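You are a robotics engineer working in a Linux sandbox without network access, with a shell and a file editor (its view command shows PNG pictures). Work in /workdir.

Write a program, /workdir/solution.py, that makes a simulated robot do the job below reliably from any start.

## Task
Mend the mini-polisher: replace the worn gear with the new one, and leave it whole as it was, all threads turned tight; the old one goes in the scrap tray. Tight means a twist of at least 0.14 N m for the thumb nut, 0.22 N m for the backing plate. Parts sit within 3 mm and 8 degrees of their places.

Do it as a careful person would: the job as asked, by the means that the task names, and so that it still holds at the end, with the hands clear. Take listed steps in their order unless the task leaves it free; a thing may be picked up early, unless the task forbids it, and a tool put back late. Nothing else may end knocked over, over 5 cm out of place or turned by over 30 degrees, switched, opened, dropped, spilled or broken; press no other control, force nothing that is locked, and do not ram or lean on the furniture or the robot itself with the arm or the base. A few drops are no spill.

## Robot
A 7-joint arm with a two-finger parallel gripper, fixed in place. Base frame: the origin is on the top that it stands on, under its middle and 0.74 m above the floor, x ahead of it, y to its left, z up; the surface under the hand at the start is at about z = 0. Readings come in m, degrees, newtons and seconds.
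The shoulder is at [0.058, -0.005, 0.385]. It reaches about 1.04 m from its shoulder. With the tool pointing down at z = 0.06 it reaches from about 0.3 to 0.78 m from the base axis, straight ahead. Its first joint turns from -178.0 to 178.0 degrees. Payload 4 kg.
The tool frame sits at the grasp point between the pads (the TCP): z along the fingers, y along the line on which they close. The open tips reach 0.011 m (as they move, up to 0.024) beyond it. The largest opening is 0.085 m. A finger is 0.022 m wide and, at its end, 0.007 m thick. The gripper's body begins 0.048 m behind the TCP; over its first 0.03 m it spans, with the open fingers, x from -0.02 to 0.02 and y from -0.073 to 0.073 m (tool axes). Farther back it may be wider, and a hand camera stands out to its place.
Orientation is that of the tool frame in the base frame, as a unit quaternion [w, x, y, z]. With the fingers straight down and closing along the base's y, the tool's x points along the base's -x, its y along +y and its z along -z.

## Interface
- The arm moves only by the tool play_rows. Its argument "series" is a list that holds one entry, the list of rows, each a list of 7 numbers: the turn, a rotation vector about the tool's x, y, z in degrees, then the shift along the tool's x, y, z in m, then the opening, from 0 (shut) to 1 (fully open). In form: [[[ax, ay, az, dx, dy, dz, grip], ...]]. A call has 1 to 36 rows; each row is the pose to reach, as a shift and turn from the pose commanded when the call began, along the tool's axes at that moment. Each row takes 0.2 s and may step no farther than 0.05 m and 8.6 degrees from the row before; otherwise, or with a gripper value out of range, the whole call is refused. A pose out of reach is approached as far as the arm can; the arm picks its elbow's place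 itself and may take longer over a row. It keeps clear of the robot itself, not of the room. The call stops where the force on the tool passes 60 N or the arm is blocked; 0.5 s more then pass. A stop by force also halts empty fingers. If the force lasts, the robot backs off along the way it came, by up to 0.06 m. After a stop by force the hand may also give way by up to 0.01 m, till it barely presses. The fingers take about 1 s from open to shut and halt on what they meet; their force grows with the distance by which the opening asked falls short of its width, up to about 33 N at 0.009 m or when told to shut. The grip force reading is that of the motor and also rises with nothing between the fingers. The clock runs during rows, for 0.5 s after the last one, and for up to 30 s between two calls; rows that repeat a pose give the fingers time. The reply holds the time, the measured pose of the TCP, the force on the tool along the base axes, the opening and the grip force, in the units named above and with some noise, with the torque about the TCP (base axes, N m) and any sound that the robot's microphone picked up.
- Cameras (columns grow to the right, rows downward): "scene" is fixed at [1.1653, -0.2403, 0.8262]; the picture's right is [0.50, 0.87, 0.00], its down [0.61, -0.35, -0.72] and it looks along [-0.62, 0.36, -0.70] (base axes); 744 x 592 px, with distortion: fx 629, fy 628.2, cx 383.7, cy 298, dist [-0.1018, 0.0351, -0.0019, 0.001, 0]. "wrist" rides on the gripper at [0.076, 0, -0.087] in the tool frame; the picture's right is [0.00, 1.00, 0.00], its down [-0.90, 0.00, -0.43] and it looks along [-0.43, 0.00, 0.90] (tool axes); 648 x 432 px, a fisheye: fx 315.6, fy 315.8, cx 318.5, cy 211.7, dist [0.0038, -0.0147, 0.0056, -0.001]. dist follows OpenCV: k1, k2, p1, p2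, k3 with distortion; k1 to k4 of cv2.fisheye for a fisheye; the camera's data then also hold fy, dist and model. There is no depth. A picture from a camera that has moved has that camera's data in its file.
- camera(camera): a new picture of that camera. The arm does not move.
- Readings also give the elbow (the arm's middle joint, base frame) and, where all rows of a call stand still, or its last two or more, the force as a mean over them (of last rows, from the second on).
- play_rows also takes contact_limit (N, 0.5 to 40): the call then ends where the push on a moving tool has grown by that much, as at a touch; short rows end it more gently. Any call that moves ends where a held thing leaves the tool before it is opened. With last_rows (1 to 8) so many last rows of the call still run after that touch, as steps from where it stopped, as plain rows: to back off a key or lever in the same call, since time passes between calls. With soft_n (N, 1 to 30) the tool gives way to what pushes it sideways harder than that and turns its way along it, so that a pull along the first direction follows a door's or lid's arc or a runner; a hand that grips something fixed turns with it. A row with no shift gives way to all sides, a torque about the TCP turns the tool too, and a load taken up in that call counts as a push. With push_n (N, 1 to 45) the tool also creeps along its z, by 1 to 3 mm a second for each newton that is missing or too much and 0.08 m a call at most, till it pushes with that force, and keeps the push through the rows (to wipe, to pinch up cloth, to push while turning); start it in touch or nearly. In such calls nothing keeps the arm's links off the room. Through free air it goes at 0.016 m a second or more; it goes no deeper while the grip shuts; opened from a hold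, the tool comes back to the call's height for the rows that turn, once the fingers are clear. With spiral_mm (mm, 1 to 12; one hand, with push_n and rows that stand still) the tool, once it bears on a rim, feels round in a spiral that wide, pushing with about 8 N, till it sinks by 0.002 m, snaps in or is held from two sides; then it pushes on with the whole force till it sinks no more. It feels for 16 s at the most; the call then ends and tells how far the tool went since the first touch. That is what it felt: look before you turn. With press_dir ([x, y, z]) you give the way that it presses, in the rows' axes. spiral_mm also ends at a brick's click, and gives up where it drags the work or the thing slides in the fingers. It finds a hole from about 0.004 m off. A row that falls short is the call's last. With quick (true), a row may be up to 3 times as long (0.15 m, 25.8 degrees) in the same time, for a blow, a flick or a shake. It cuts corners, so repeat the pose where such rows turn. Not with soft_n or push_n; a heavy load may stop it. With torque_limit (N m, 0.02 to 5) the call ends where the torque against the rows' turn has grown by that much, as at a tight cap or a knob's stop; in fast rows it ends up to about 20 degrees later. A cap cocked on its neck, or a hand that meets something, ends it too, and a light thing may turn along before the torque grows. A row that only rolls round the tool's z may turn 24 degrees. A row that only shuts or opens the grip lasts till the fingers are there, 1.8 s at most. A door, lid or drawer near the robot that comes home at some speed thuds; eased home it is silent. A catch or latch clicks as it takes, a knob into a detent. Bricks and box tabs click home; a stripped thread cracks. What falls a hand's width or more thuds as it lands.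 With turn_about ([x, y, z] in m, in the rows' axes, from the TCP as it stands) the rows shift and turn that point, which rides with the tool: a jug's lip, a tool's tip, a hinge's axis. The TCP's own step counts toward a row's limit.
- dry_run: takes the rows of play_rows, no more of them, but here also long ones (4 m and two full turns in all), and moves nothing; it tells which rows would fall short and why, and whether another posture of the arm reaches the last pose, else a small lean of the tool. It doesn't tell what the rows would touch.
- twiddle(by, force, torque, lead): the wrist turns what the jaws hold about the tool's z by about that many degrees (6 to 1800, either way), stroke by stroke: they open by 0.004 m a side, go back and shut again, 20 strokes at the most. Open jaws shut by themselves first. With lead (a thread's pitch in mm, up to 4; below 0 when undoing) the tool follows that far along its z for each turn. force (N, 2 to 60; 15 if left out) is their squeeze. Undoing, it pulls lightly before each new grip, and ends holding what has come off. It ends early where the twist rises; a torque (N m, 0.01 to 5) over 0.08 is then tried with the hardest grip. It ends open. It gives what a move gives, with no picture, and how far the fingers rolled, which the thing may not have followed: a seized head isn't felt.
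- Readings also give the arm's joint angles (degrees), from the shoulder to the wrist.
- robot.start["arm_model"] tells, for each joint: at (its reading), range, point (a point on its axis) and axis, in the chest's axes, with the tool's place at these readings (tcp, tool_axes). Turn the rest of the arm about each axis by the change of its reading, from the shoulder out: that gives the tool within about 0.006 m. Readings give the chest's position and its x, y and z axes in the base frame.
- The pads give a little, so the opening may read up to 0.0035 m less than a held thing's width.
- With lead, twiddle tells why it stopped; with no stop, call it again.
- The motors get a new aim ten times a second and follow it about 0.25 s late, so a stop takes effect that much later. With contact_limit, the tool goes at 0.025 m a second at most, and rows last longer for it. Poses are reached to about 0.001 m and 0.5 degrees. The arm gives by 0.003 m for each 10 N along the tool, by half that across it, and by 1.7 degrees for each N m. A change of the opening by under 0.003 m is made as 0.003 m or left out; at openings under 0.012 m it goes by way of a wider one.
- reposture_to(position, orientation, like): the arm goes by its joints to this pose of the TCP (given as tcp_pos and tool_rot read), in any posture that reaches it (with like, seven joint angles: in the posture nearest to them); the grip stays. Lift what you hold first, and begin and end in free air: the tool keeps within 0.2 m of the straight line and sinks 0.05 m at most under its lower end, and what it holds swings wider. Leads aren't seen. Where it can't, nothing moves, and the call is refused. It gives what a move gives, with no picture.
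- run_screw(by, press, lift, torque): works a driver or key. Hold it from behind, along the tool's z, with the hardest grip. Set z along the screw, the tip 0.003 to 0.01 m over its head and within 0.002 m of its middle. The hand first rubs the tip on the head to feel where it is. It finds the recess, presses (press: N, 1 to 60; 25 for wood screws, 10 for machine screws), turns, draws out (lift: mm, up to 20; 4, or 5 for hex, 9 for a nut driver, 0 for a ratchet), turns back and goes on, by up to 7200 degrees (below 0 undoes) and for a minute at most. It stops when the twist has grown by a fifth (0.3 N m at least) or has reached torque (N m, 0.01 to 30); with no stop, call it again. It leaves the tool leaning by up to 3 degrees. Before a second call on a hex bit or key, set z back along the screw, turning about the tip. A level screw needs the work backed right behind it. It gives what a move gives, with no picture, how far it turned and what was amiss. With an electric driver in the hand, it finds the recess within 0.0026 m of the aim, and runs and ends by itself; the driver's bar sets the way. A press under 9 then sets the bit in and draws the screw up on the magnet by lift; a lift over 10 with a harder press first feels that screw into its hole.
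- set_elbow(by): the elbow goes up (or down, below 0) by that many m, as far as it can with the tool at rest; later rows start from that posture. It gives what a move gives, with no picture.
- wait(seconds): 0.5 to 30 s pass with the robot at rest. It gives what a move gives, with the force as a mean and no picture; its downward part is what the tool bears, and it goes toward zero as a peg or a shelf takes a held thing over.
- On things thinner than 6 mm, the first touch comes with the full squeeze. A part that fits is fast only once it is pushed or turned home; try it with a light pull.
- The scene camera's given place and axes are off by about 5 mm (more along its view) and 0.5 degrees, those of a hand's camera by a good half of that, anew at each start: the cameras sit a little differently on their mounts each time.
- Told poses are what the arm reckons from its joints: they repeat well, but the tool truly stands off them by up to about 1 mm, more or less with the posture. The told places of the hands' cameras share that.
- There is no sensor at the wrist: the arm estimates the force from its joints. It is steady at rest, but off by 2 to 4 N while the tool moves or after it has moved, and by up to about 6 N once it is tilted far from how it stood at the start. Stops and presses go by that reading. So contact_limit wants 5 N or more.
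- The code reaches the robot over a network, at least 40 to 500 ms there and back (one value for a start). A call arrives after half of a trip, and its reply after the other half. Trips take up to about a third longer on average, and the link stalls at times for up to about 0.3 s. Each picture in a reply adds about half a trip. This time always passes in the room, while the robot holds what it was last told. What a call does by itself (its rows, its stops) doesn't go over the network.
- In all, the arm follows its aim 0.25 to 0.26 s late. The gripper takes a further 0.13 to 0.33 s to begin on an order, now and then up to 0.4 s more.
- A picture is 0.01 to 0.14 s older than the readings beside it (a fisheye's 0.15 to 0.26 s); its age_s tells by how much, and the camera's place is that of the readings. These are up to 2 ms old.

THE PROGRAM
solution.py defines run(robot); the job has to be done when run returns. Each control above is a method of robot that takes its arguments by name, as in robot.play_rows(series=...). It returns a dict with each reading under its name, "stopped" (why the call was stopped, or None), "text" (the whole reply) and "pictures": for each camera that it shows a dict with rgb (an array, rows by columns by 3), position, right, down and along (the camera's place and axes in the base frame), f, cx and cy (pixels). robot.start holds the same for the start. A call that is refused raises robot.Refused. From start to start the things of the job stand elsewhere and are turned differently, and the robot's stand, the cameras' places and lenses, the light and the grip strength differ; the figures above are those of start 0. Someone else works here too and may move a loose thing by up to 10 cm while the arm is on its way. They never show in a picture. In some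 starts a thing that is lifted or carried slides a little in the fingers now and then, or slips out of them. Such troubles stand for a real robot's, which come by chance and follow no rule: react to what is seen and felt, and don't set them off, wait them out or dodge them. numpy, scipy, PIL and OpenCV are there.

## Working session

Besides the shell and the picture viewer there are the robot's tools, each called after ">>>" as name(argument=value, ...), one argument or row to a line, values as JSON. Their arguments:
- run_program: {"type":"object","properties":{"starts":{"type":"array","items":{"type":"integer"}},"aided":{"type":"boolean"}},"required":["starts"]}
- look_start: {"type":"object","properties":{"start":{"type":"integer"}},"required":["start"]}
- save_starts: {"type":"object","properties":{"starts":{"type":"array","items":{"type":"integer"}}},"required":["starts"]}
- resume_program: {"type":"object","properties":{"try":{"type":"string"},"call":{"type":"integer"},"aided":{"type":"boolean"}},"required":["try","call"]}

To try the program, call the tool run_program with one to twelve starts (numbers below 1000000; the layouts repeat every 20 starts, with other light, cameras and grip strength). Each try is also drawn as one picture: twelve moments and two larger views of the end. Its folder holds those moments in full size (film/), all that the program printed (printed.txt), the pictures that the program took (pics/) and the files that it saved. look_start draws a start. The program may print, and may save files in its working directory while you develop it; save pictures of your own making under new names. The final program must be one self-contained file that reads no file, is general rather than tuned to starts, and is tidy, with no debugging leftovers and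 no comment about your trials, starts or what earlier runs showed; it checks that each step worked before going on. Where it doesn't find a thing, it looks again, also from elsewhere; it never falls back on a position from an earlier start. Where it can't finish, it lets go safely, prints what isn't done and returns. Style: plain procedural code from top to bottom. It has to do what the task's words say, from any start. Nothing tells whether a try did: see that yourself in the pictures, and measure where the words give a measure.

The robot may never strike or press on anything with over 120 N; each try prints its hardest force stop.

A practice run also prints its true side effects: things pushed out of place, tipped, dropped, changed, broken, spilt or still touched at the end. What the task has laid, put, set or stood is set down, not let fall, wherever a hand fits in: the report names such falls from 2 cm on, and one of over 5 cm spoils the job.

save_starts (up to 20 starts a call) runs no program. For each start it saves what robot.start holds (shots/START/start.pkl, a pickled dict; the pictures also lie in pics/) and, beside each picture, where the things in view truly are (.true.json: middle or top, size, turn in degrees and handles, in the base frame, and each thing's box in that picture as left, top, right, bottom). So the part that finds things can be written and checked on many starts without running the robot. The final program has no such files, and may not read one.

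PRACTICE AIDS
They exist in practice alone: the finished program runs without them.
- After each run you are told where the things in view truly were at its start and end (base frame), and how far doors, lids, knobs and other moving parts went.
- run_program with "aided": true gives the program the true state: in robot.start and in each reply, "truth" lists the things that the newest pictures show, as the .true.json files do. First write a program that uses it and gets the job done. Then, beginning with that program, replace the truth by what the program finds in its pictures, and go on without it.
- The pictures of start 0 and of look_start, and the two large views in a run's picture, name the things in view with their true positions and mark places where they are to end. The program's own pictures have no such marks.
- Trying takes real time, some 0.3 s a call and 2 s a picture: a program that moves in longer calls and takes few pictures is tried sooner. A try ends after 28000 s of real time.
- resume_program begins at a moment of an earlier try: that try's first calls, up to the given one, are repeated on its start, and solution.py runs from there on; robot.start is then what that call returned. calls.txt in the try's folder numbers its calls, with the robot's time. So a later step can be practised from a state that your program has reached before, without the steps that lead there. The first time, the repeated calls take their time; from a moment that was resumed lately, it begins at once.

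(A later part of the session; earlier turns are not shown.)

>>> run_program(
  starts=[810,811,812,813,814,815,816,817,818,819],
)

```text
start 810: the program ran to its end; ended at 1240 s after 670 calls; force stops 0; side effects: none; picture: runs/077_start810/film.png
truly, at the start (base frame, m): new gear middle [0.222, 0.203, 0.011], turned -88.0 degrees; gear cover middle [0.44, 0.19, 0.087], turned 0.0 degrees; grease seal middle [0.44, 0.19, 0.103], turned 0.0 degrees; dust collar middle [0.44, 0.19, 0.113], turned 0.0 degrees; foam pad middle [0.44, 0.19, 0.154], turned 0.0 degrees; thumb nut middle [0.44, 0.144, 0.096], turned 0.0 degrees; thumb nut middle [0.44, 0.236, 0.096], turned 0.0 degrees; backing plate middle [0.44, 0.19, 0.13], turned 0.0 degrees; scrap tray top [0.805, 0.26, 0.004], turned 0.0 degrees
truly, at the end (base frame, m): gear cover middle [0.44, 0.19, 0.087], turned 0.0 degrees; grease seal middle [0.441, 0.19, 0.103], turned -165.0 degrees; dust collar middle [0.44, 0.19, 0.113], turned 0.0 degrees; foam pad middle [0.44, 0.19, 0.153], turned 0.0 degrees; thumb nut middle [0.44, 0.144, 0.096], turned -132.0 degrees; thumb nut middle [0.44, 0.236, 0.096], turned -113.0 degrees; backing plate middle [0.44, 0.19, 0.13], turned 150.0 degrees; worn gear middle [0.792, 0.253, 0.015], turned 19.0 degrees; scrap tray top [0.805, 0.26, 0.004], turned 0.0 degrees; leaflet middle [0.371, 0.473, 0.133], turned 17.0 degrees
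The new gear is in, the polisher is whole and tight, and the worn gear is in the scrap tray.

start 811: the program ran to its end; ended at 1240 s after 686 calls; force stops 0; side effects: none; picture: runs/077_start811/film.png
truly, at the start (base frame, m): new gear middle [0.24, 0.234, 0.011], turned 156.0 degrees; gear cover middle [0.44, 0.29, 0.087], turned 0.0 degrees; grease seal middle [0.44, 0.29, 0.103], turned 0.0 degrees; dust collar middle [0.44, 0.29, 0.113], turned 0.0 degrees; foam pad middle [0.44, 0.29, 0.154], turned 0.0 degrees; thumb nut middle [0.44, 0.244, 0.096], turned 0.0 degrees; thumb nut middle [0.44, 0.336, 0.096], turned 0.0 degrees; backing plate middle [0.44, 0.29, 0.13], turned 0.0 degrees; scrap tray top [0.805, 0.36, 0.004], turned 0.0 degrees; leaflet middle [0.425, 0.583, 0.133], turned -13.0 degrees
truly, at the end (base frame, m): gear cover middle [0.44, 0.29, 0.087], turned 0.0 degrees; grease seal middle [0.44, 0.29, 0.103], turned 0.0 degrees; dust collar middle [0.44, 0.291, 0.113], turned 0.0 degrees; foam pad middle [0.439, 0.29, 0.153], turned -1.0 degrees; thumb nut middle [0.44, 0.244, 0.096], turned -153.0 degrees; thumb nut middle [0.44, 0.336, 0.096], turned 162.0 degrees; backing plate middle [0.44, 0.29, 0.13], turned 132.0 degrees; worn gear middle [0.79, 0.351, 0.015], turned 26.0 degrees; scrap tray top [0.805, 0.36, 0.004], turned 0.0 degrees; leaflet middle [0.425, 0.583, 0.133], turned -13.0 degrees
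The new gear is in, the polisher is whole and tight, and the worn gear is in the scrap tray.

start 812: the program ran to its end; ended at 1212 s after 678 calls; force stops 0; side effects: none; picture: runs/077_start812/film.png
truly, at the start (base frame, m): new gear middle [0.166, 0.214, 0.011], turned -168.0 degrees; gear cover middle [0.39, 0.29, 0.087], turned 0.0 degrees; dust collar middle [0.39, 0.29, 0.113], turned 0.0 degrees; foam pad middle [0.39, 0.29, 0.154], turned 0.0 degrees; thumb nut middle [0.39, 0.244, 0.096], turned 0.0 degrees; thumb nut middle [0.39, 0.336, 0.096], turned 0.0 degrees; backing plate middle [0.39, 0.29, 0.13], turned 0.0 degrees; scrap tray top [0.755, 0.36, 0.004], turned 0.0 degrees; leaflet middle [0.395, 0.584, 0.133], turned 10.0 degrees
truly, at the end (base frame, m): gear cover middle [0.39, 0.29, 0.087], turned 0.0 degrees; dust collar middle [0.39, 0.29, 0.113], turned -43.0 degrees; foam pad middle [0.389, 0.289, 0.153], turned 90.0 degrees; thumb nut middle [0.39, 0.244, 0.096], turned -118.0 degrees; thumb nut middle [0.39, 0.336, 0.096], turned 139.0 degrees; backing plate middle [0.39, 0.29, 0.13], turned 150.0 degrees; worn gear middle [0.742, 0.352, 0.015], turned 35.0 degrees; scrap tray top [0.755, 0.36, 0.004], turned 0.0 degrees; leaflet middle [0.395, 0.584, 0.133], turned 10.0 degrees
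The new gear is in, the polisher is whole and tight, and the worn gear is in the scrap tray.

start 813: the program ran to its end; ended at 1367 s after 661 calls; force stops 0; side effects: none; picture: runs/077_start813/film.png
truly, at the start (base frame, m): new gear middle [0.271, 0.323, 0.011], turned -87.0 degrees; gear cover middle [0.39, 0.29, 0.087], turned 0.0 degrees; grease seal middle [0.39, 0.29, 0.103], turned 0.0 degrees; dust collar middle [0.39, 0.29, 0.113], turned 0.0 degrees; foam pad middle [0.39, 0.29, 0.154], turned 0.0 degrees; thumb nut middle [0.39, 0.244, 0.096], turned 0.0 degrees; thumb nut middle [0.39, 0.336, 0.096], turned 0.0 degrees; backing plate middle [0.39, 0.29, 0.13], turned 0.0 degrees; scrap tray top [0.755, 0.36, 0.004], turned 0.0 degrees
truly, at the end (base frame, m): gear cover middle [0.39, 0.29, 0.087], turned 0.0 degrees; grease seal middle [0.391, 0.29, 0.103], turned 1.0 degrees; dust collar middle [0.391, 0.29, 0.113], turned 1.0 degrees; foam pad middle [0.39, 0.289, 0.153], turned 0.0 degrees; thumb nut middle [0.39, 0.244, 0.096], turned -112.0 degrees; thumb nut middle [0.39, 0.336, 0.096], turned -107.0 degrees; backing plate middle [0.39, 0.29, 0.13], turned 152.0 degrees; worn gear middle [0.741, 0.353, 0.015], turned 27.0 degrees; scrap tray top [0.755, 0.36, 0.004], turned 0.0 degrees; leaflet middle [0.274, 0.548, 0.133], turned -10.0 degrees
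The new gear is in, the polisher is whole and tight, and the worn gear is in the scrap tray.

start 814: the program ran to its end; ended at 1459 s after 866 calls; force stops 0; side effects: none; picture: runs/077_start814/film.png
truly, at the start (base frame, m): new gear middle [0.309, 0.097, 0.011], turned -69.0 degrees; gear cover middle [0.445, -0.035, 0.087], turned -45.0 degrees; grease seal middle [0.445, -0.035, 0.103], turned -45.0 degrees; dust collar middle [0.445, -0.035, 0.113], turned -45.0 degrees; foam pad middle [0.445, -0.035, 0.154], turned -45.0 degrees; thumb nut middle [0.413, -0.068, 0.096], turned -45.0 degrees; thumb nut middle [0.478, -0.003, 0.096], turned -45.0 degrees; backing plate middle [0.445, -0.035, 0.13], turned -45.0 degrees; scrap tray top [0.753, -0.244, 0.004], turned -45.0 degrees
truly, at the end (base frame, m): gear cover middle [0.445, -0.036, 0.087], turned -45.0 degrees; grease seal middle [0.445, -0.035, 0.103], turned 103.0 degrees; dust collar middle [0.446, -0.036, 0.113], turned -45.0 degrees; foam pad middle [0.445, -0.035, 0.153], turned -134.0 degrees; thumb nut middle [0.413, -0.068, 0.096], turned -174.0 degrees; thumb nut middle [0.478, -0.003, 0.096], turned -136.0 degrees; backing plate middle [0.445, -0.035, 0.13], turned 88.0 degrees; worn gear middle [0.74, -0.239, 0.015], turned -19.0 degrees; scrap tray top [0.753, -0.244, 0.004], turned -45.0 degrees; leaflet middle [0.581, 0.15, 0.133], turned -29.0 degrees
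The new gear is in, the polisher is whole and tight, and the worn gear is in the scrap tray.

start 815: the program ran to its end; ended at 931 s after 523 calls; force stops 0; side effects: mini nut1 on the floor; picture: runs/077_start815/film.png
truly, at the start (base frame, m): new gear middle [0.228, 0.338, 0.011], turned -126.0 degrees; gear cover middle [0.49, 0.29, 0.087], turned 0.0 degrees; grease seal middle [0.49, 0.29, 0.103], turned 0.0 degrees; dust collar middle [0.49, 0.29, 0.113], turned 0.0 degrees; foam pad middle [0.49, 0.29, 0.154], turned 0.0 degrees; thumb nut middle [0.49, 0.244, 0.096], turned 0.0 degrees; thumb nut middle [0.49, 0.336, 0.096], turned 0.0 degrees; backing plate middle [0.49, 0.29, 0.13], turned 0.0 degrees; scrap tray top [0.855, 0.36, 0.004], turned 0.0 degrees
truly, at the end (base frame, m): gear cover middle [0.49, 0.29, 0.087], turned 0.0 degrees; grease seal middle [0.408, 0.125, 0.004], turned 3.0 degrees; dust collar middle [0.333, 0.261, 0.006], turned 0.0 degrees; foam pad middle [0.491, 0.111, 0.011], turned 0.0 degrees; thumb nut middle [0.649, 0.127, 0.013], turned -146.0 degrees; thumb nut middle [0.475, -1.016, -0.73], turned 129.0 degrees; backing plate middle [0.578, 0.112, 0.012], turned 92.0 degrees; leaflet middle [0.514, 0.524, 0.133], turned -17.0 degrees
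Stopped: the left thumb nut is nowhere to be seen. Not done: fit the left thumb nut; fit the right thumb nut; fit the grease seal; fit the dust collar; fit the backing plate; fit the foam pad

start 816: the program ran to its end; ended at 1133 s after 648 calls; force stops 0; side effects: none; picture: runs/077_start816/film.png
truly, at the start (base frame, m): new gear middle [0.197, 0.201, 0.011], turned -85.0 degrees; gear cover middle [0.44, 0.09, 0.087], turned 0.0 degrees; grease seal middle [0.44, 0.09, 0.103], turned 0.0 degrees; dust collar middle [0.44, 0.09, 0.113], turned 0.0 degrees; foam pad middle [0.44, 0.09, 0.154], turned 0.0 degrees; thumb nut middle [0.44, 0.044, 0.096], turned 0.0 degrees; thumb nut middle [0.44, 0.136, 0.096], turned 0.0 degrees; backing plate middle [0.44, 0.09, 0.13], turned 0.0 degrees; scrap tray top [0.805, 0.16, 0.004], turned 0.0 degrees; leaflet middle [0.46, 0.339, 0.133], turned 7.0 degrees
truly, at the end (base frame, m): gear cover middle [0.44, 0.09, 0.087], turned 0.0 degrees; grease seal middle [0.441, 0.09, 0.103], turned 120.0 degrees; dust collar middle [0.441, 0.09, 0.113], turned 0.0 degrees; foam pad middle [0.44, 0.091, 0.153], turned 0.0 degrees; thumb nut middle [0.44, 0.044, 0.096], turned -137.0 degrees; thumb nut middle [0.44, 0.136, 0.096], turned -123.0 degrees; backing plate middle [0.44, 0.09, 0.13], turned 123.0 degrees; worn gear middle [0.788, 0.157, 0.015], turned 12.0 degrees; scrap tray top [0.805, 0.16, 0.004], turned 0.0 degrees; leaflet middle [0.46, 0.339, 0.133], turned 7.0 degrees
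The new gear is in, the polisher is whole and tight, and the worn gear is in the scrap tray.

start 817: the program ran to its end; ended at 1194 s after 667 calls; force stops 0; side effects: none; picture: runs/077_start817/film.png
truly, at the start (base frame, m): new gear middle [0.267, -0.28, 0.011], turned -60.0 degrees; gear cover middle [0.41, -0.212, 0.087], turned -45.0 degrees; grease seal middle [0.41, -0.212, 0.103], turned -45.0 degrees; dust collar middle [0.41, -0.212, 0.113], turned -45.0 degrees; foam pad middle [0.41, -0.212, 0.154], turned -45.0 degrees; thumb nut middle [0.378, -0.245, 0.096], turned -45.0 degrees; thumb nut middle [0.443, -0.18, 0.096], turned -45.0 degrees; backing plate middle [0.41, -0.212, 0.13], turned -45.0 degrees; scrap tray top [0.718, -0.421, 0.004], turned -45.0 degrees
truly, at the end (base frame, m): gear cover middle [0.411, -0.212, 0.087], turned -45.0 degrees; grease seal middle [0.41, -0.213, 0.103], turned -45.0 degrees; dust collar middle [0.411, -0.212, 0.113], turned -60.0 degrees; foam pad middle [0.41, -0.212, 0.153], turned -58.0 degrees; thumb nut middle [0.378, -0.245, 0.096], turned 168.0 degrees; thumb nut middle [0.443, -0.18, 0.096], turned -157.0 degrees; backing plate middle [0.41, -0.212, 0.13], turned 81.0 degrees; worn gear middle [0.706, -0.412, 0.015], turned -32.0 degrees; scrap tray top [0.718, -0.421, 0.004], turned -45.0 degrees; leaflet middle [0.636, 0.023, 0.133], turned -47.0 degrees
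The new gear is in, the polisher is whole and tight, and the worn gear is in the scrap tray.

start 818: the program ran to its end; ended at 1429 s after 683 calls; force stops 0; side effects: none; picture: runs/077_start818/film.png
truly, at the start (base frame, m): new gear middle [0.385, 0.25, 0.011], turned 41.0 degrees; gear cover middle [0.49, 0.24, 0.087], turned 0.0 degrees; dust collar middle [0.49, 0.24, 0.113], turned 0.0 degrees; foam pad middle [0.49, 0.24, 0.154], turned 0.0 degrees; thumb nut middle [0.49, 0.194, 0.096], turned 0.0 degrees; thumb nut middle [0.49, 0.286, 0.096], turned 0.0 degrees; backing plate middle [0.49, 0.24, 0.13], turned 0.0 degrees; scrap tray top [0.855, 0.31, 0.004], turned 0.0 degrees; leaflet middle [0.376, 0.533, 0.133], turned 3.0 degrees
truly, at the end (base frame, m): gear cover middle [0.49, 0.24, 0.087], turned 0.0 degrees; foam pad middle [0.49, 0.24, 0.153], turned 89.0 degrees; thumb nut middle [0.49, 0.194, 0.096], turned -112.0 degrees; thumb nut middle [0.49, 0.286, 0.096], turned -135.0 degrees; worn gear middle [0.837, 0.303, 0.015], turned 16.0 degrees; scrap tray top [0.855, 0.31, 0.004], turned 0.0 degrees; leaflet middle [0.376, 0.533, 0.133], turned 3.0 degrees
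The new gear is in, the polisher is whole and tight, and the worn gear is in the scrap tray.

start 819: the program ran to its end; ended at 1328 s after 684 calls; force stops 0; side effects: none; picture: runs/077_start819/film.png
truly, at the start (base frame, m): new gear middle [0.284, 0.324, 0.011], turned -64.0 degrees; gear cover middle [0.39, 0.24, 0.087], turned 0.0 degrees; grease seal middle [0.39, 0.24, 0.103], turned 0.0 degrees; dust collar middle [0.39, 0.24, 0.113], turned 0.0 degrees; foam pad middle [0.39, 0.24, 0.154], turned 0.0 degrees; thumb nut middle [0.39, 0.194, 0.096], turned 0.0 degrees; thumb nut middle [0.39, 0.286, 0.096], turned 0.0 degrees; backing plate middle [0.39, 0.24, 0.13], turned 0.0 degrees; scrap tray top [0.755, 0.31, 0.004], turned 0.0 degrees
truly, at the end (base frame, m): gear cover middle [0.39, 0.24, 0.087], turned 0.0 degrees; grease seal middle [0.39, 0.24, 0.103], turned 16.0 degrees; dust collar middle [0.39, 0.24, 0.113], turned -6.0 degrees; foam pad middle [0.39, 0.241, 0.153], turned 76.0 degrees; thumb nut middle [0.39, 0.194, 0.096], turned -140.0 degrees; thumb nut middle [0.39, 0.286, 0.096], turned -123.0 degrees; backing plate middle [0.39, 0.24, 0.13], turned 149.0 degrees; worn gear middle [0.746, 0.305, 0.015], turned 21.0 degrees; scrap tray top [0.755, 0.31, 0.004], turned 0.0 degrees; leaflet middle [0.281, 0.553, 0.133], turned 9.0 degrees
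The new gear is in, the polisher is whole and tight, and the worn gear is in the scrap tray.
```

```bash
cd /workdir && sed -n 1200,1530p solution.py
```

```text
def set_upright(part, pose, room):
    """Rest the part just gripped as upright as the wrist allows: where it lay if there is room, else on a free spot."""
    if part is COVER:
        job.ears += wrap(2 * (bearing_of(pose.turn[:, 1]) - job.ears)) / 2
    take_hold(part, pose.middle, arm.lean)
    turn, spot = arm.axes.T @ pose.turn, room_for(part, 0.07)[1]
    choices = righting_poses(part, turn, spot, outward(spot) + np.arange(-150, 151, 15), job.room)
    if pose.lift < 2 * MM and pose.turn[2, 2] < 0.9:
        right_here = righting_poses(part, turn, pose.middle[:2], [arm.heading], room)
        choices += [(cost - 3, other) for cost, other in right_here if cost < 22]
    if not swing_down(choices, 12 * MM):
        raise Trouble(f'the {part.name} cannot be stood up')
    job.places[part.name] = (tcp() + arm.axes @ job.hold.foot)[:2]
    if pose.turn[2, 2] < 0 < (arm.axes @ turn)[2, 2]:  # turned over end for end
        job.hold.ears = 180 - job.hold.ears
    end_hold()


def stand_up(part, near):
    """If the part lies at that place, stand it up; tells whether it was seen there. It may take more than one go."""
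    pose, room = inspect(part, near)
    if pose.score < (0.45 if part is SEAL else 0.32):  # any white edge looks a little like the seal
        job.misses.append(near)
        return False
    job.places[part.name] = pose.middle[:2]
    survey_parking()
    jaws(wide_opening(part))
    try:
        if swing_down(waist_grasps(part, pose, room), 5 * MM):
            if grip(part):
                set_upright(part, pose, room)
            else:
                job.misses.append(near)
    except Slipped:
        job.places[part.name] = tcp()[:2]
    jaws(wide_opening(part))
    unwind()
    return True


# ---------------------------------------------------------------- work on the polisher

def working_heading(part, post, undoing):
    if part.pitch:
        return outward(post) + (-STROKE if undoing else STROKE) / 2
    return job.heading + 90 * job.side if part is COVER else job.heading


def feel_on_post(part):
    """Touch the part from above with a fingertip either side of its post; gives the height of its foot, or None."""
    post, post_top = post_of(part)
    opening = 14 * MM
    seated = part.seat + part.height + tip_reach(opening)
    above = seated + post_top - part.seat + 5 * MM
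    travel(post, arm.heading if part.pitch else job.heading, opening=opening, height=above)
    move([*post, above], hold=2)
    excess = descend(seated, beyond=5 * MM, step=4 * MM)
    return part.seat + excess if excess > -3.5 * MM else None


def holds_on_thread(post):
    """Pull lightly on the gripped part; tells whether its thread holds it, and if so slackens the pull again."""
    start, commanded = tcp()[2], arm.place.copy()
    shove(post, 6 * MM)
    if tcp()[2] - start > 4.3 * MM:
        return False
    move(commanded, free=False)
    return True


def unscrew(part, foot):
    """Undo the gripped part stroke by stroke until it comes away in the hand."""
    post, _ = post_of(part)
    for _ in range(18):
        rise = np.clip(part.seat + part.thread + 0.5 * MM - foot, 0, part.pitch * STROKE / 360)
        roll(-STROKE, -rise)
        foot += rise
        if foot > part.seat + part.thread - 0.3 * MM and not holds_on_thread(post):
            return
        jaws(part.width + 8 * MM)
        roll(arm.heading - outward(post) + STROKE / 2)
        if not grip(part, part.width):
            raise Slipped
    raise Trouble(f'the {part.name} does not come off its thread')


def wring(post, height):
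    """Work a gripped push-fit part along the spindle, twisting it to and fro, until the TCP is at that height."""
    sense, idle = np.sign(height - tcp()[2]), 0
    shove(post, sense * 5 * MM)
    while sense * (height - tcp()[2]) > 0.8 * MM and idle < 3:
        before, lag = tcp()[2], abs(arm.place[2] - tcp()[2])
        roll(90 if arm.heading > outward(post) else -90, -sense * np.clip(11 * MM - lag, 0, 5 * MM))
        idle = idle + 1 if sense * (tcp()[2] - before) < 0.4 * MM else 0
    move([*post, tcp()[2]], free=False)
    return idle < 3


def grip_on_post(part, foot):
    """Grip a part that sits squarely on its post with its foot at that height; tells whether it does."""
    post, post_top = post_of(part)
    if foot > (post_top - 0.5 * MM if part.push_fit else part.seat + part.thread + 2.5 * MM):
        return False
    reach = tip_reach(part.squeeze or part.width)
    travel(post, working_heading(part, post, True), opening=part.width + (14 if part.squeeze else 10) * MM)
    move([*post, foot + part.height + reach + 6 * MM])
    return descend(foot + part.grasp + reach, beyond=0, step=4 * MM) < 3 * MM and grip(part, part.width)


def pluck(part, place, foot, tips):
    """Lift a part that lies askew on the polisher, with the fingers brought down wide open to the height `tips`."""
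    jaws(max(part.width, arm.reply['grip_width']) + 10 * MM)
    travel(place, job.heading + 90 * job.side, opening=FULL_OPENING, height=foot + part.height + 0.04)
    if descend(tips + tip_reach(part.width), beyond=0, step=4 * MM) > 3 * MM:
        move(arm.place + [0, 0, tip_reach(0) - tip_reach(FULL_OPENING)], free=False)
    if not grip(part) or arm.reply['grip_width'] < 12 * MM:
        raise Slipped
    take_hold(part, np.array([*place, foot]), doubt=part.span / 3)
    if not move(arm.place + [0, 0, 0.06], step=0.01, contact_limit=35):
        let_go()
        raise Slipped


def dislodge(part):
    """If the part has come to lie on top of the polisher's head, move it to the bench; tells whether it was there."""
    pictures = [look_at(on_polisher(along, across * job.side), height=0.22)
                for along, across in ((0, 0), (0.07, 0), (0, 0.09), (-0.06, 0))]
    pose, level = spot_raised(pictures, part, job.spindle)
    waist = waist_of(part, pose) + [0, 0, level]
    on_stud = any(length(waist[:2] - stud) < 0.008 for stud in stud_places(job.spindle, job.heading))
    if pose.score < 0.25 or part is not PAD and (pose.score < 0.45 or on_stud):  # only the pad has no look-alike
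        return False
    survey_parking()
    with suppress(Slipped):
        pluck(part, waist[:2], level + pose.lift, waist[2] - 5 * MM)
        park()
    return True


def take_off(part, foot):
    """Lift the part whose foot is at that height off its spindle or stud."""
    post, post_top = post_of(part)
    if not grip_on_post(part, foot):
        pluck(part, post, foot, max(foot - 4 * MM, part.seat + part.grasp))
        return
    grasp = part.grasp + tip_reach(part.squeeze or part.width)
    if part.pitch:
        unscrew(part, foot)
        foot = tcp()[2] - grasp
    take_hold(part, np.array([*post, foot]))
    if part.push_fit and not wring(post, post_top + grasp + 2 * MM):
        let_go()
        raise Slipped
    move([*post, max(post_top + grasp + 0.014, arm.place[2])], step=0.01)


def remove(part):
    """Take a part off the polisher and put it by; if it gets away, find it and take it again."""
    job.places[part.name] = post_of(part)[0]
    for attempt in range(8):
        try:
            foot = feel_on_post(part) if attempt else part.seat
            if foot is None:
                pick_up(part)
            else:
                take_off(part, foot)
            job.stack_top = max(SPINDLE_TOP, part.seat)
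            if part is WORN_GEAR:
                scrap()
            elif foot is None and not job.hold.lean and length(tcp()[:2] - job.tray) > 0.15:
                let_go()  # it stands where the hand gets at it
            else:
                park()
            return
        except Slipped:
            job.places[part.name] = tcp()[:2]
            jaws(part.width + 10 * MM)
    raise Trouble(f'the {part.name} keeps slipping from the fingers')


def bring_over(part):
    """Carry the part just picked up to above its post; tells whether it still sits in the hand as it was gripped."""
    post, post_top = post_of(part)
    if job.hold.lean and (part.pitch or part.push_fit):  # only an upright hand can twist it
        return False
    gripped = None if part.squeeze else see_in_hand()
    heading = working_heading(part, post, False)
    if part is COVER:
        heading -= job.hold.ears
    travel(tcp_for([*post, 0], heading), heading, job.hold.lean)
    move(tcp_for([*post, post_top + 6 * MM], arm.heading))
    if part.squeeze:
        return True
    now = see_in_hand()
    return gripped is not None and now is not None and length(now - gripped) < 1.6 * MM


def lower_onto_post(part):
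    """Lower the held part over its post, feeling around for it if need be; tells whether it went on."""
    post, post_top = post_of(part)
    rest = post_top - 1.7 * MM if part.push_fit else part.seat + part.thread
    heading, start = arm.heading, post_top + 3 * MM
    nudges = [np.zeros(2)] + [size * unit(angle) for size, count in ((1.1 * MM, 6), (2.2 * MM, 8))
                              for angle in heading + np.arange(count) * 360 / count]
    for index, nudge in enumerate(nudges):
        turn = (0, 1.5, -1.5)[index % 3] if part is COVER else 0
        move(tcp_for([*(post + nudge), start], heading + turn), heading + turn, free=False)
        excess = descend(tcp_for([*post, rest], heading)[2], step=(2 if rest > post_top - 0.015 else 3) * MM)
        if excess < (1.4 if part.push_fit else 2.5) * MM or part.squeeze:
            return True
        start = rest + excess + 2.5 * MM
        move(arm.place + [0, 0, 2.5 * MM], free=False)
    return False


def start_thread(part):
    """Turn the held part on its post under light pressure until the thread has it."""
    post, _ = post_of(part)
    move(arm.place - [0, 0, 1 * MM], free=False)
    for stroke in range(3):
        if stroke:
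            move([*arm.place[:2], tcp()[2] + 1.5 * MM], free=False)
            roll(-STROKE)
            move(arm.place - [0, 0, 3.5 * MM], free=False)
        roll(STROKE, part.pitch * STROKE / 360)
        move([*arm.place[:2], tcp()[2]], free=False)
        if holds_on_thread(post):
            return True
        descend(arm.place[2] - 6 * MM)
    return False


def twisted_tight(part):
    """Let the wrist try the twist that the part is to have; tells whether the part stood up to it."""
    arm.reply = arm.robot.twiddle(by=60, force=30, torque=part.twist, lead=part.pitch / MM)
    arm.opening = arm.reply['grip_width']
    arm.heading = outward(arm.place) + arm.reply['joint angles'][6]
    resync()
    return 'rose' in (arm.reply['stopped'] or '')


def screw_home(part):
    """Run a started part down its thread and tighten it."""
    post, _ = post_of(part)
    lowest = part.seat + part.grasp + tip_reach(part.width)
    turned = STROKE
    for _ in range(16):
        move([*post, arm.place[2]], opening=part.width + 8 * MM, hold=3, free=False)
        roll(arm.heading - outward(post) - STROKE / 2)
        jaws(0)
        start = arm.heading
        sink = np.clip(arm.place[2] - lowest, 0, part.pitch * STROKE / 360)
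        free_run = roll(STROKE, sink, torque_limit=part.twist * (0.9 if part.stud else 0.7))
        turned += start - arm.heading
        if not free_run or turned > 360 * part.thread / part.pitch + STROKE:
            jaws(part.width + 8 * MM)
            if twisted_tight(part):
                return True
    return False


def press_home(part):
    """With the fingertips resting on a push-fit part, press it down until it is seated."""
    post, _ = post_of(part)
    seated = part.seat + part.height + tip_reach(arm.opening)
    for _ in range(24):
        shove(post, -5 * MM)
        if lift_force() > (25 if tcp()[2] < seated + 1.2 * MM else 48):
            break
    move([*post, tcp()[2]], free=False)
    return part.seat + tcp()[2] - seated


def put_on(part):
    """Get the held part onto its post and let go of it there; tells whether that worked."""
    if not (bring_over(part) and lower_onto_post(part)):
        return False
    if part.pitch and not start_thread(part):
        return False
    if part.push_fit:
        wring(tcp()[:2], tcp_for([*job.spindle, part.seat + 1 * MM], arm.heading)[2])
    job.places.pop(part.name)
    end_hold()
    if part.pitch and not screw_home(part):
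        raise Trouble(f'the {part.name} does not come tight')
    jaws(part.width + (14 if part.squeeze else 10) * MM)
    return True


def sits_centred(part):
    """Tells whether a picture from straight above shows the part on the spindle's axis."""
    travel(job.spindle - 0.076 * unit(job.heading), job.heading, height=0.22)
    found = find_upright(look(), part, job.spindle, 0.02, part.seat)
    return bool(found) and length(found[0].place - job.spindle) < 2.3 * MM


def install(part):
    """Fetch a part, fit it and check that it is home; if it is not, take it off and start over."""
    on_post = False
    for _ in range(10):
        try:
            fitted = False
            if not on_post:
                pick_up(part)
                fitted = put_on(part)
                if not fitted:
                    park()
                    continue
            job.stack_top = max(SPINDLE_TOP, part.seat + part.height)
            foot, on_post = feel_on_post(part), False
            if foot is None:
                continue
            if part.push_fit:
                foot = press_home(part)
            in_order = fitted or not (part.pitch or part is COVER)
            if foot < part.seat + 2 * MM and in_order and (part is not PAD or sits_centred(part)):
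                job.places.pop(part.name, None)
                return
            take_off(part, foot)
            park()
        except Slipped:
            job.places[part.name] = tcp()[:2]
            on_post = length(tcp()[:2] - post_of(part)[0]) < 0.04
            jaws(part.width + 10 * MM)
    raise Trouble(f'the {part.name} cannot be fitted')


# ---------------------------------------------------------------- the job
```

View /workdir/runs/077_start815/film.png

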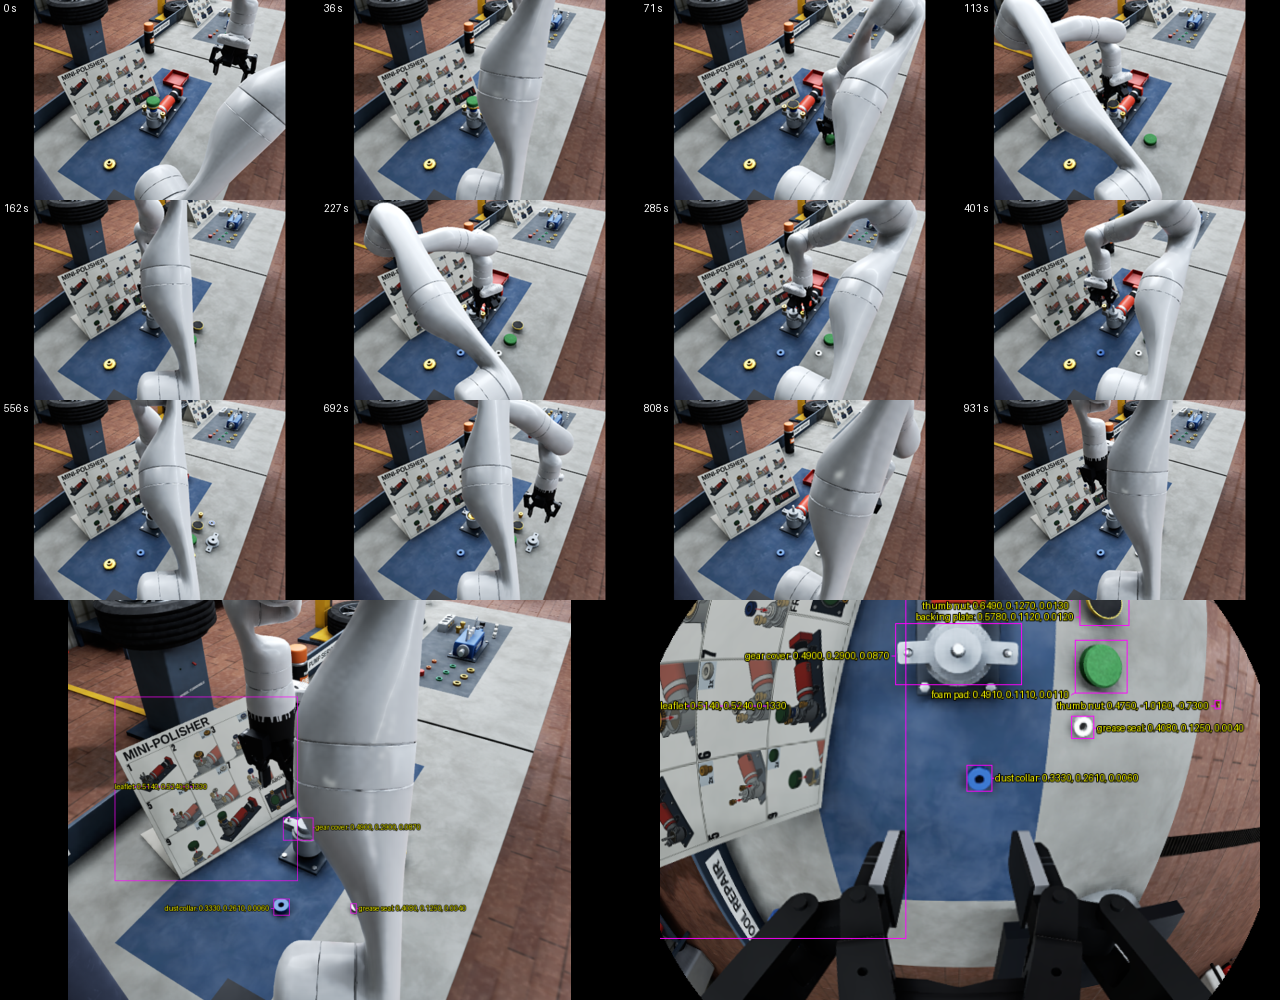

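View /workdir/runs/077_start818/film.png

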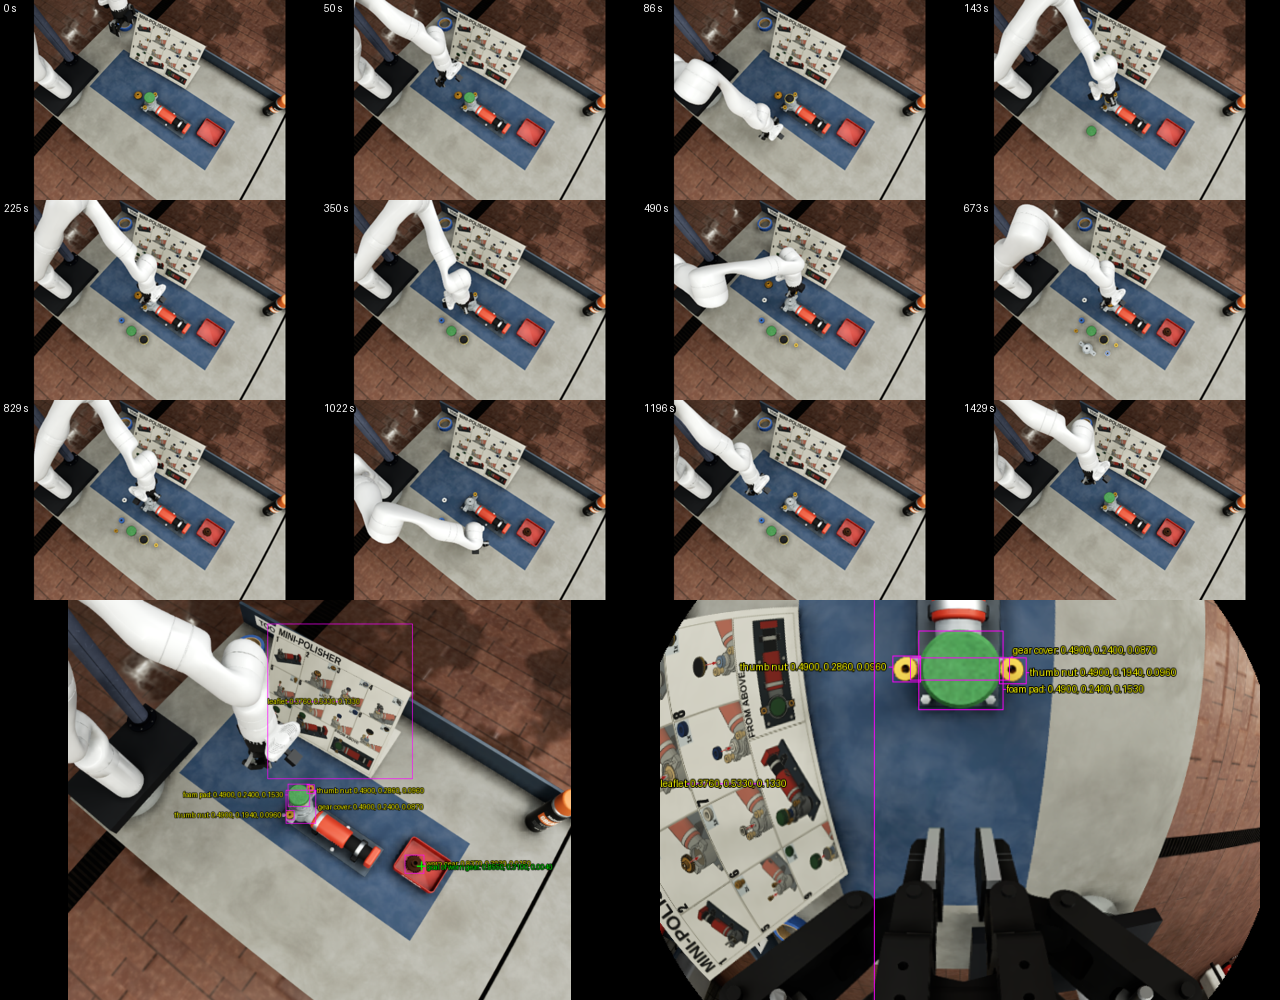

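```bash
cd /workdir && ls runs/077_start815/pics | grep png | tr '\n' ' '; echo; grep -n -v play_rows runs/077_start815/calls.txt | grep -v wait | cut -d: -f2 | tr '\n' ';'; cat dev/s1.py; for d in runs/077_*; do echo $d dry $(grep -c dry_run $d/calls.txt) rep $(grep -c reposture $d/calls.txt) cam $(grep -c camera $d/calls.txt); done
```

```text
000_scene.png 000_wrist.png 005_wrist.png 008_wrist.png 013_wrist.png 018_wrist.png 023_wrist.png 029_wrist.png 033_wrist.png 037_wrist.png 039_scene.png 045_wrist.png 066_wrist.png 105_wrist.png 124_wrist.png 151_wrist.png 207_wrist.png 261_wrist.png 278_wrist.png 306_wrist.png 316_wrist.png 319_wrist.png 326_wrist.png 330_wrist.png 337_wrist.png 342_wrist.png 348_wrist.png 361_wrist.png 366_wrist.png 371_wrist.png 376_wrist.png 407_wrist.png 413_wrist.png 418_wrist.png 424_wrist.png 437_wrist.png 443_wrist.png 448_wrist.png 453_wrist.png 457_wrist.png 460_wrist.png 463_wrist.png 466_wrist.png 470_wrist.png 473_wrist.png 477_wrist.png 481_wrist.png 503_wrist.png 508_wrist.png 512_wrist.png 515_wrist.png 518_wrist.png 522_wrist.png 525_wrist.png 528_wrist.png 531_wrist.png 534_wrist.png 537_wrist.png 541_wrist.png 544_wrist.png 547_wrist.png 550_wrist.png 554_wrist.png 557_wrist.png 560_wrist.png 563_wrist.png 567_wrist.png 570_wrist.png 573_wrist.png 576_wrist.png 
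4 7.5 s camera;7 11.2 s camera;11 15.2 s camera;15 19.5 s camera;19 26.8 s camera;24 33.1 s camera;27 37.1 s camera;30 43.2 s camera;32 44.7 s camera;37 53.0 s camera;54 80.0 s camera;83 155.4 s camera;99 183.5 s camera;123 222.3 s camera;171 345.6 s camera;219 476.9 s camera;235 503.9 s camera;262 548.5 s camera;271 562.7 s camera;274 565.0 s camera;281 575.2 s camera;285 582.3 s camera;286 582.6 s dry_run;291 589.3 s camera;296 594.5 s camera;302 604.3 s camera;314 628.0 s camera;315 628.3 s dry_run;319 632.7 s camera;324 638.3 s camera;329 644.8 s camera;359 689.8 s camera;360 690.0 s dry_run;364 694.3 s camera;369 700.3 s camera;375 710.3 s camera;387 732.9 s camera;388 733.2 s dry_run;393 740.7 s camera;398 746.9 s camera;403 753.2 s camera;407 758.2 s camera;410 760.9 s camera;413 763.6 s camera;416 767.0 s camera;419 769.8 s camera;422 773.0 s camera;426 777.9 s camera;430 784.1 s camera;432 786.6 s dry_run;440 800.3 s dry_run;448 824.4 s reposture_to;451 827.7 s camera;456 833.3 s camera;460 838.4 s camera;463 841.8 s camera;466 845.9 s camera;469 851.6 s camera;472 855.1 s camera;475 858.9 s camera;478 864.4 s camera;481 868.6 s camera;484 873.9 s camera;488 879.3 s camera;491 882.7 s camera;494 887.6 s camera;497 893.0 s camera;500 897.2 s camera;503 900.8 s camera;506 905.6 s camera;509 909.0 s camera;513 915.2 s camera;516 918.4 s camera;519 921.1 s camera;522 924.5 s camera;import cv2, numpy as np, sys
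ims=[]
for n in sys.argv[1:]:
    im=cv2.imread(n); im=cv2.resize(im,(500,int(500*im.shape[0]/im.shape[1])),interpolation=cv2.INTER_AREA); cv2.putText(im,n[-24:],(5,20),0,0.5,(0,255,255),1)
    ims.append(np.pad(im,((0,400-im.shape[0]),(0,0),(0,0))))
while len(ims)%3: ims.append(ims[0]*0)
cv2.imwrite('/tmp/s1.png',np.vstack([np.hstack(ims[i:i+3]) for i in range(0,len(ims),3)]))
runs/077_start810 dry 10 rep 0 cam 59
runs/077_start811 dry 10 rep 0 cam 61
runs/077_start812 dry 13 rep 0 cam 61
runs/077_start813 dry 9 rep 1 cam 55
runs/077_start814 dry 17 rep 3 cam 91
runs/077_start815 dry 6 rep 1 cam 68
runs/077_start816 dry 9 rep 0 cam 56
runs/077_start817 dry 10 rep 0 cam 58
runs/077_start818 dry 10 rep 0 cam 61
runs/077_start819 dry 9 rep 0 cam 55
```

```bash
cd /workdir && P=runs/077_start815/pics; python3 dev/s1.py $P/{207,261,278,306,407,437,443,448,453}_wrist.png; cp /tmp/s1.png /tmp/s1a.png; python3 dev/s1.py $P/{457,460,463,466,473,477,481,503,508}_wrist.png; sed -n 386,456p runs/077_start815/calls.txt | tr '\n' ';'
```

```text
386 732.8 s wait;387 732.9 s camera;388 733.2 s dry_run;389 735.7 s play_rows;390 737.4 s play_rows;391 739.5 s play_rows;392 740.6 s wait;393 740.7 s camera;394 742.4 s play_rows;395 744.8 s play_rows;396 745.6 s play_rows;397 746.8 s wait;398 746.9 s camera;399 749.0 s play_rows;400 750.9 s play_rows;401 751.9 s play_rows;402 753.1 s wait;403 753.2 s camera;404 755.5 s play_rows;405 756.9 s play_rows;406 758.1 s wait;407 758.2 s camera;408 759.6 s play_rows;409 760.7 s wait;410 760.9 s camera;411 762.4 s play_rows;412 763.5 s wait;413 763.6 s camera;414 765.7 s play_rows;415 766.9 s wait;416 767.0 s camera;417 768.5 s play_rows;418 769.7 s wait;419 769.8 s camera;420 771.7 s play_rows;421 772.8 s wait;422 773.0 s camera;423 775.8 s play_rows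;424 776.7 s play_rows;425 777.8 s wait;426 777.9 s camera;427 780.0 s play_rows;428 782.8 s play_rows;429 783.9 s wait;430 784.1 s camera;431 786.2 s play_rows;432 786.6 s dry_run;433 787.6 s play_rows;434 788.5 s play_rows;435 791.9 s play_rows;436 792.8 s play_rows;437 794.2 s play_rows;438 798.4 s play_rows;439 799.9 s play_rows;440 800.3 s dry_run;441 802.1 s play_rows;442 802.9 s play_rows;443 808.0 s play_rows;444 810.2 s play_rows;445 811.8 s play_rows;446 812.7 s play_rows;447 815.3 s play_rows;448 824.4 s reposture_to;449 826.5 s play_rows;450 827.6 s wait;451 827.7 s camera;452 829.1 s play_rows;453 831.0 s play_rows;454 832.0 s play_rows;455 833.2 s wait;456 833.3 s camera;
```

View /tmp/s1a.png

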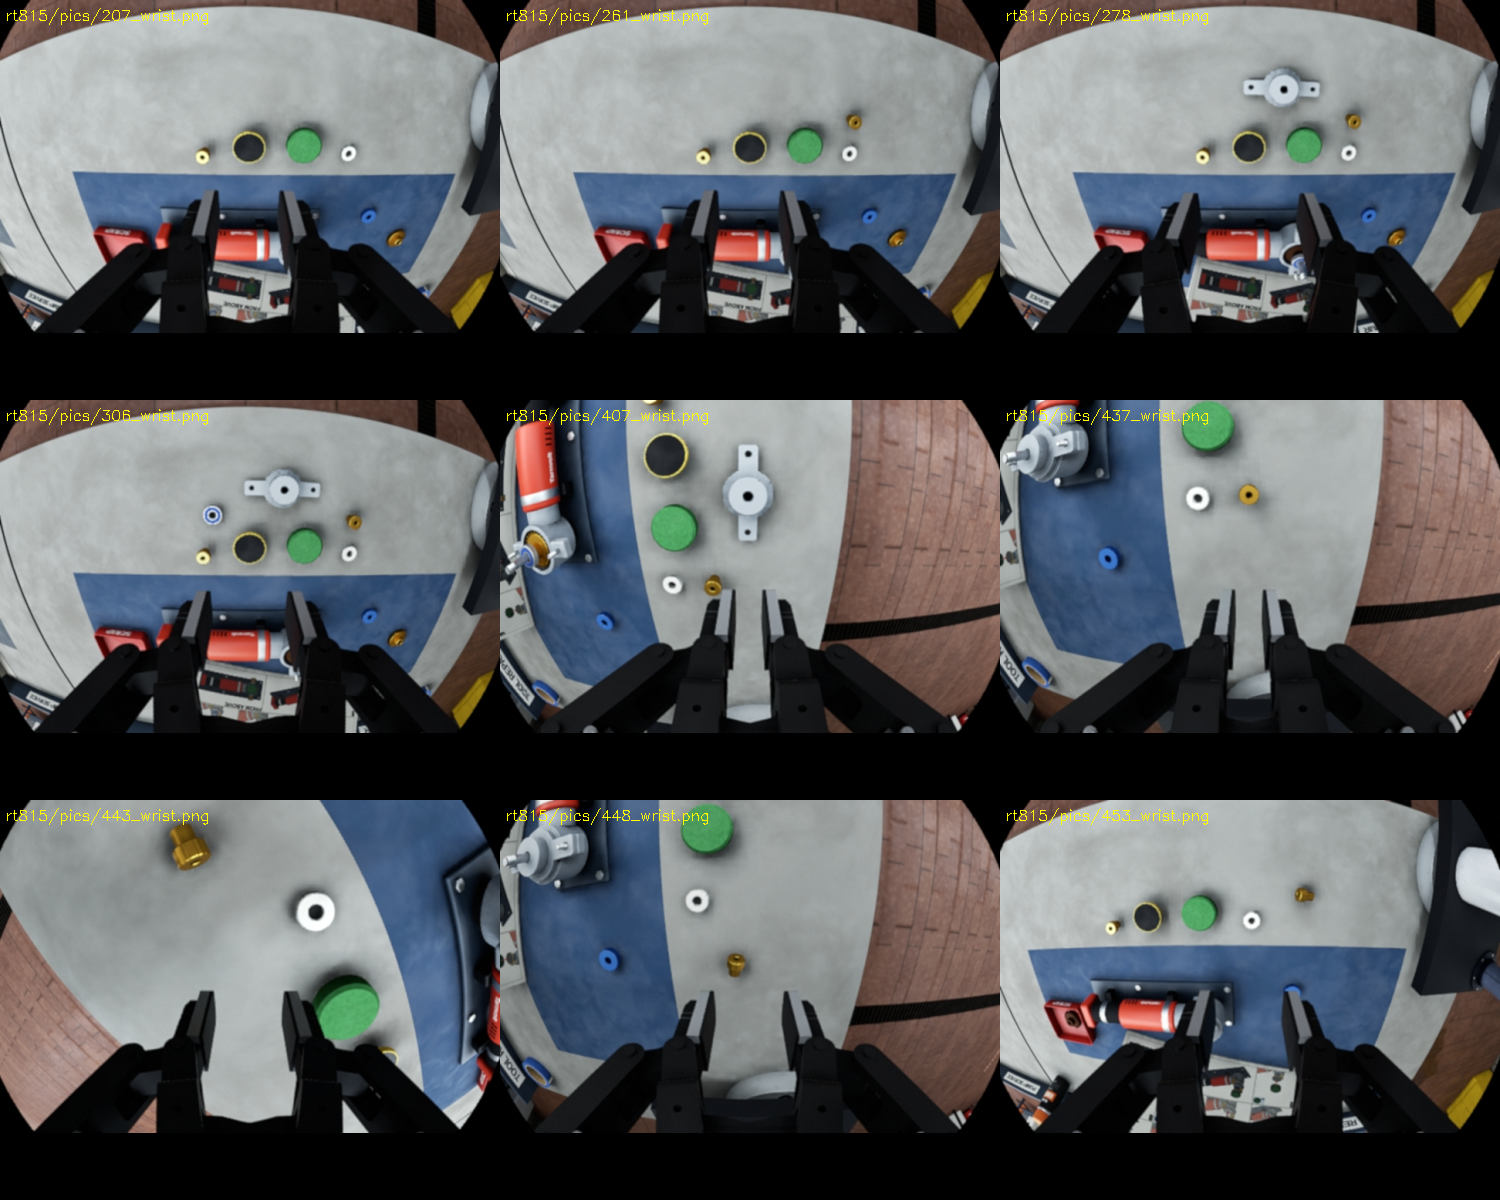

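View /tmp/s1.png

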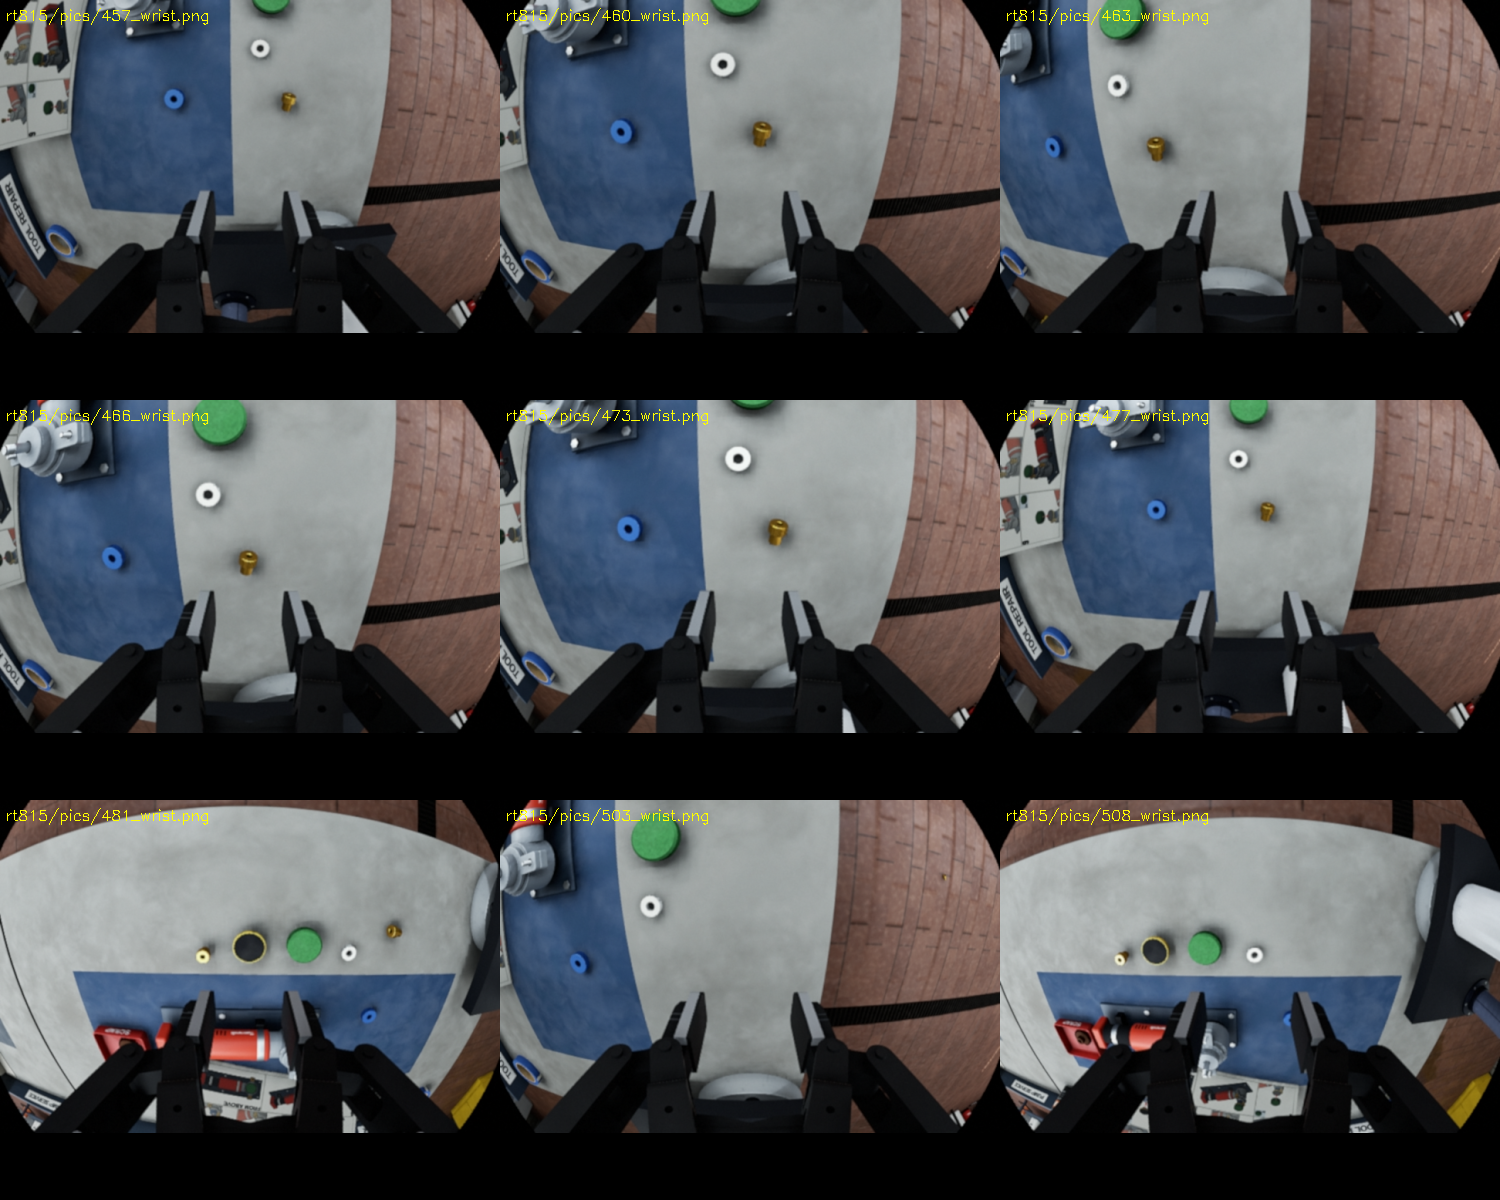

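```bash
cd /workdir && cp solution.py /tmp/final_v6.py && cp -r src /tmp/src_v11 && cat > solution.py <<'E'
def run(robot):
    s = robot.start
    print(s['text'][:900])
    for cam in ('wrist', 'scene'):
        r = robot.camera(camera=cam)
        for t in r.get('truth', []):
            if 'nut' in str(t.get('name', t)): print(cam, t)
    r = robot.wait(seconds=2)
    r = robot.camera(camera='wrist')
    for t in r.get('truth', []):
        if 'nut' in str(t.get('name', t)): print('later', t)
E
```

```text
(no output)
```

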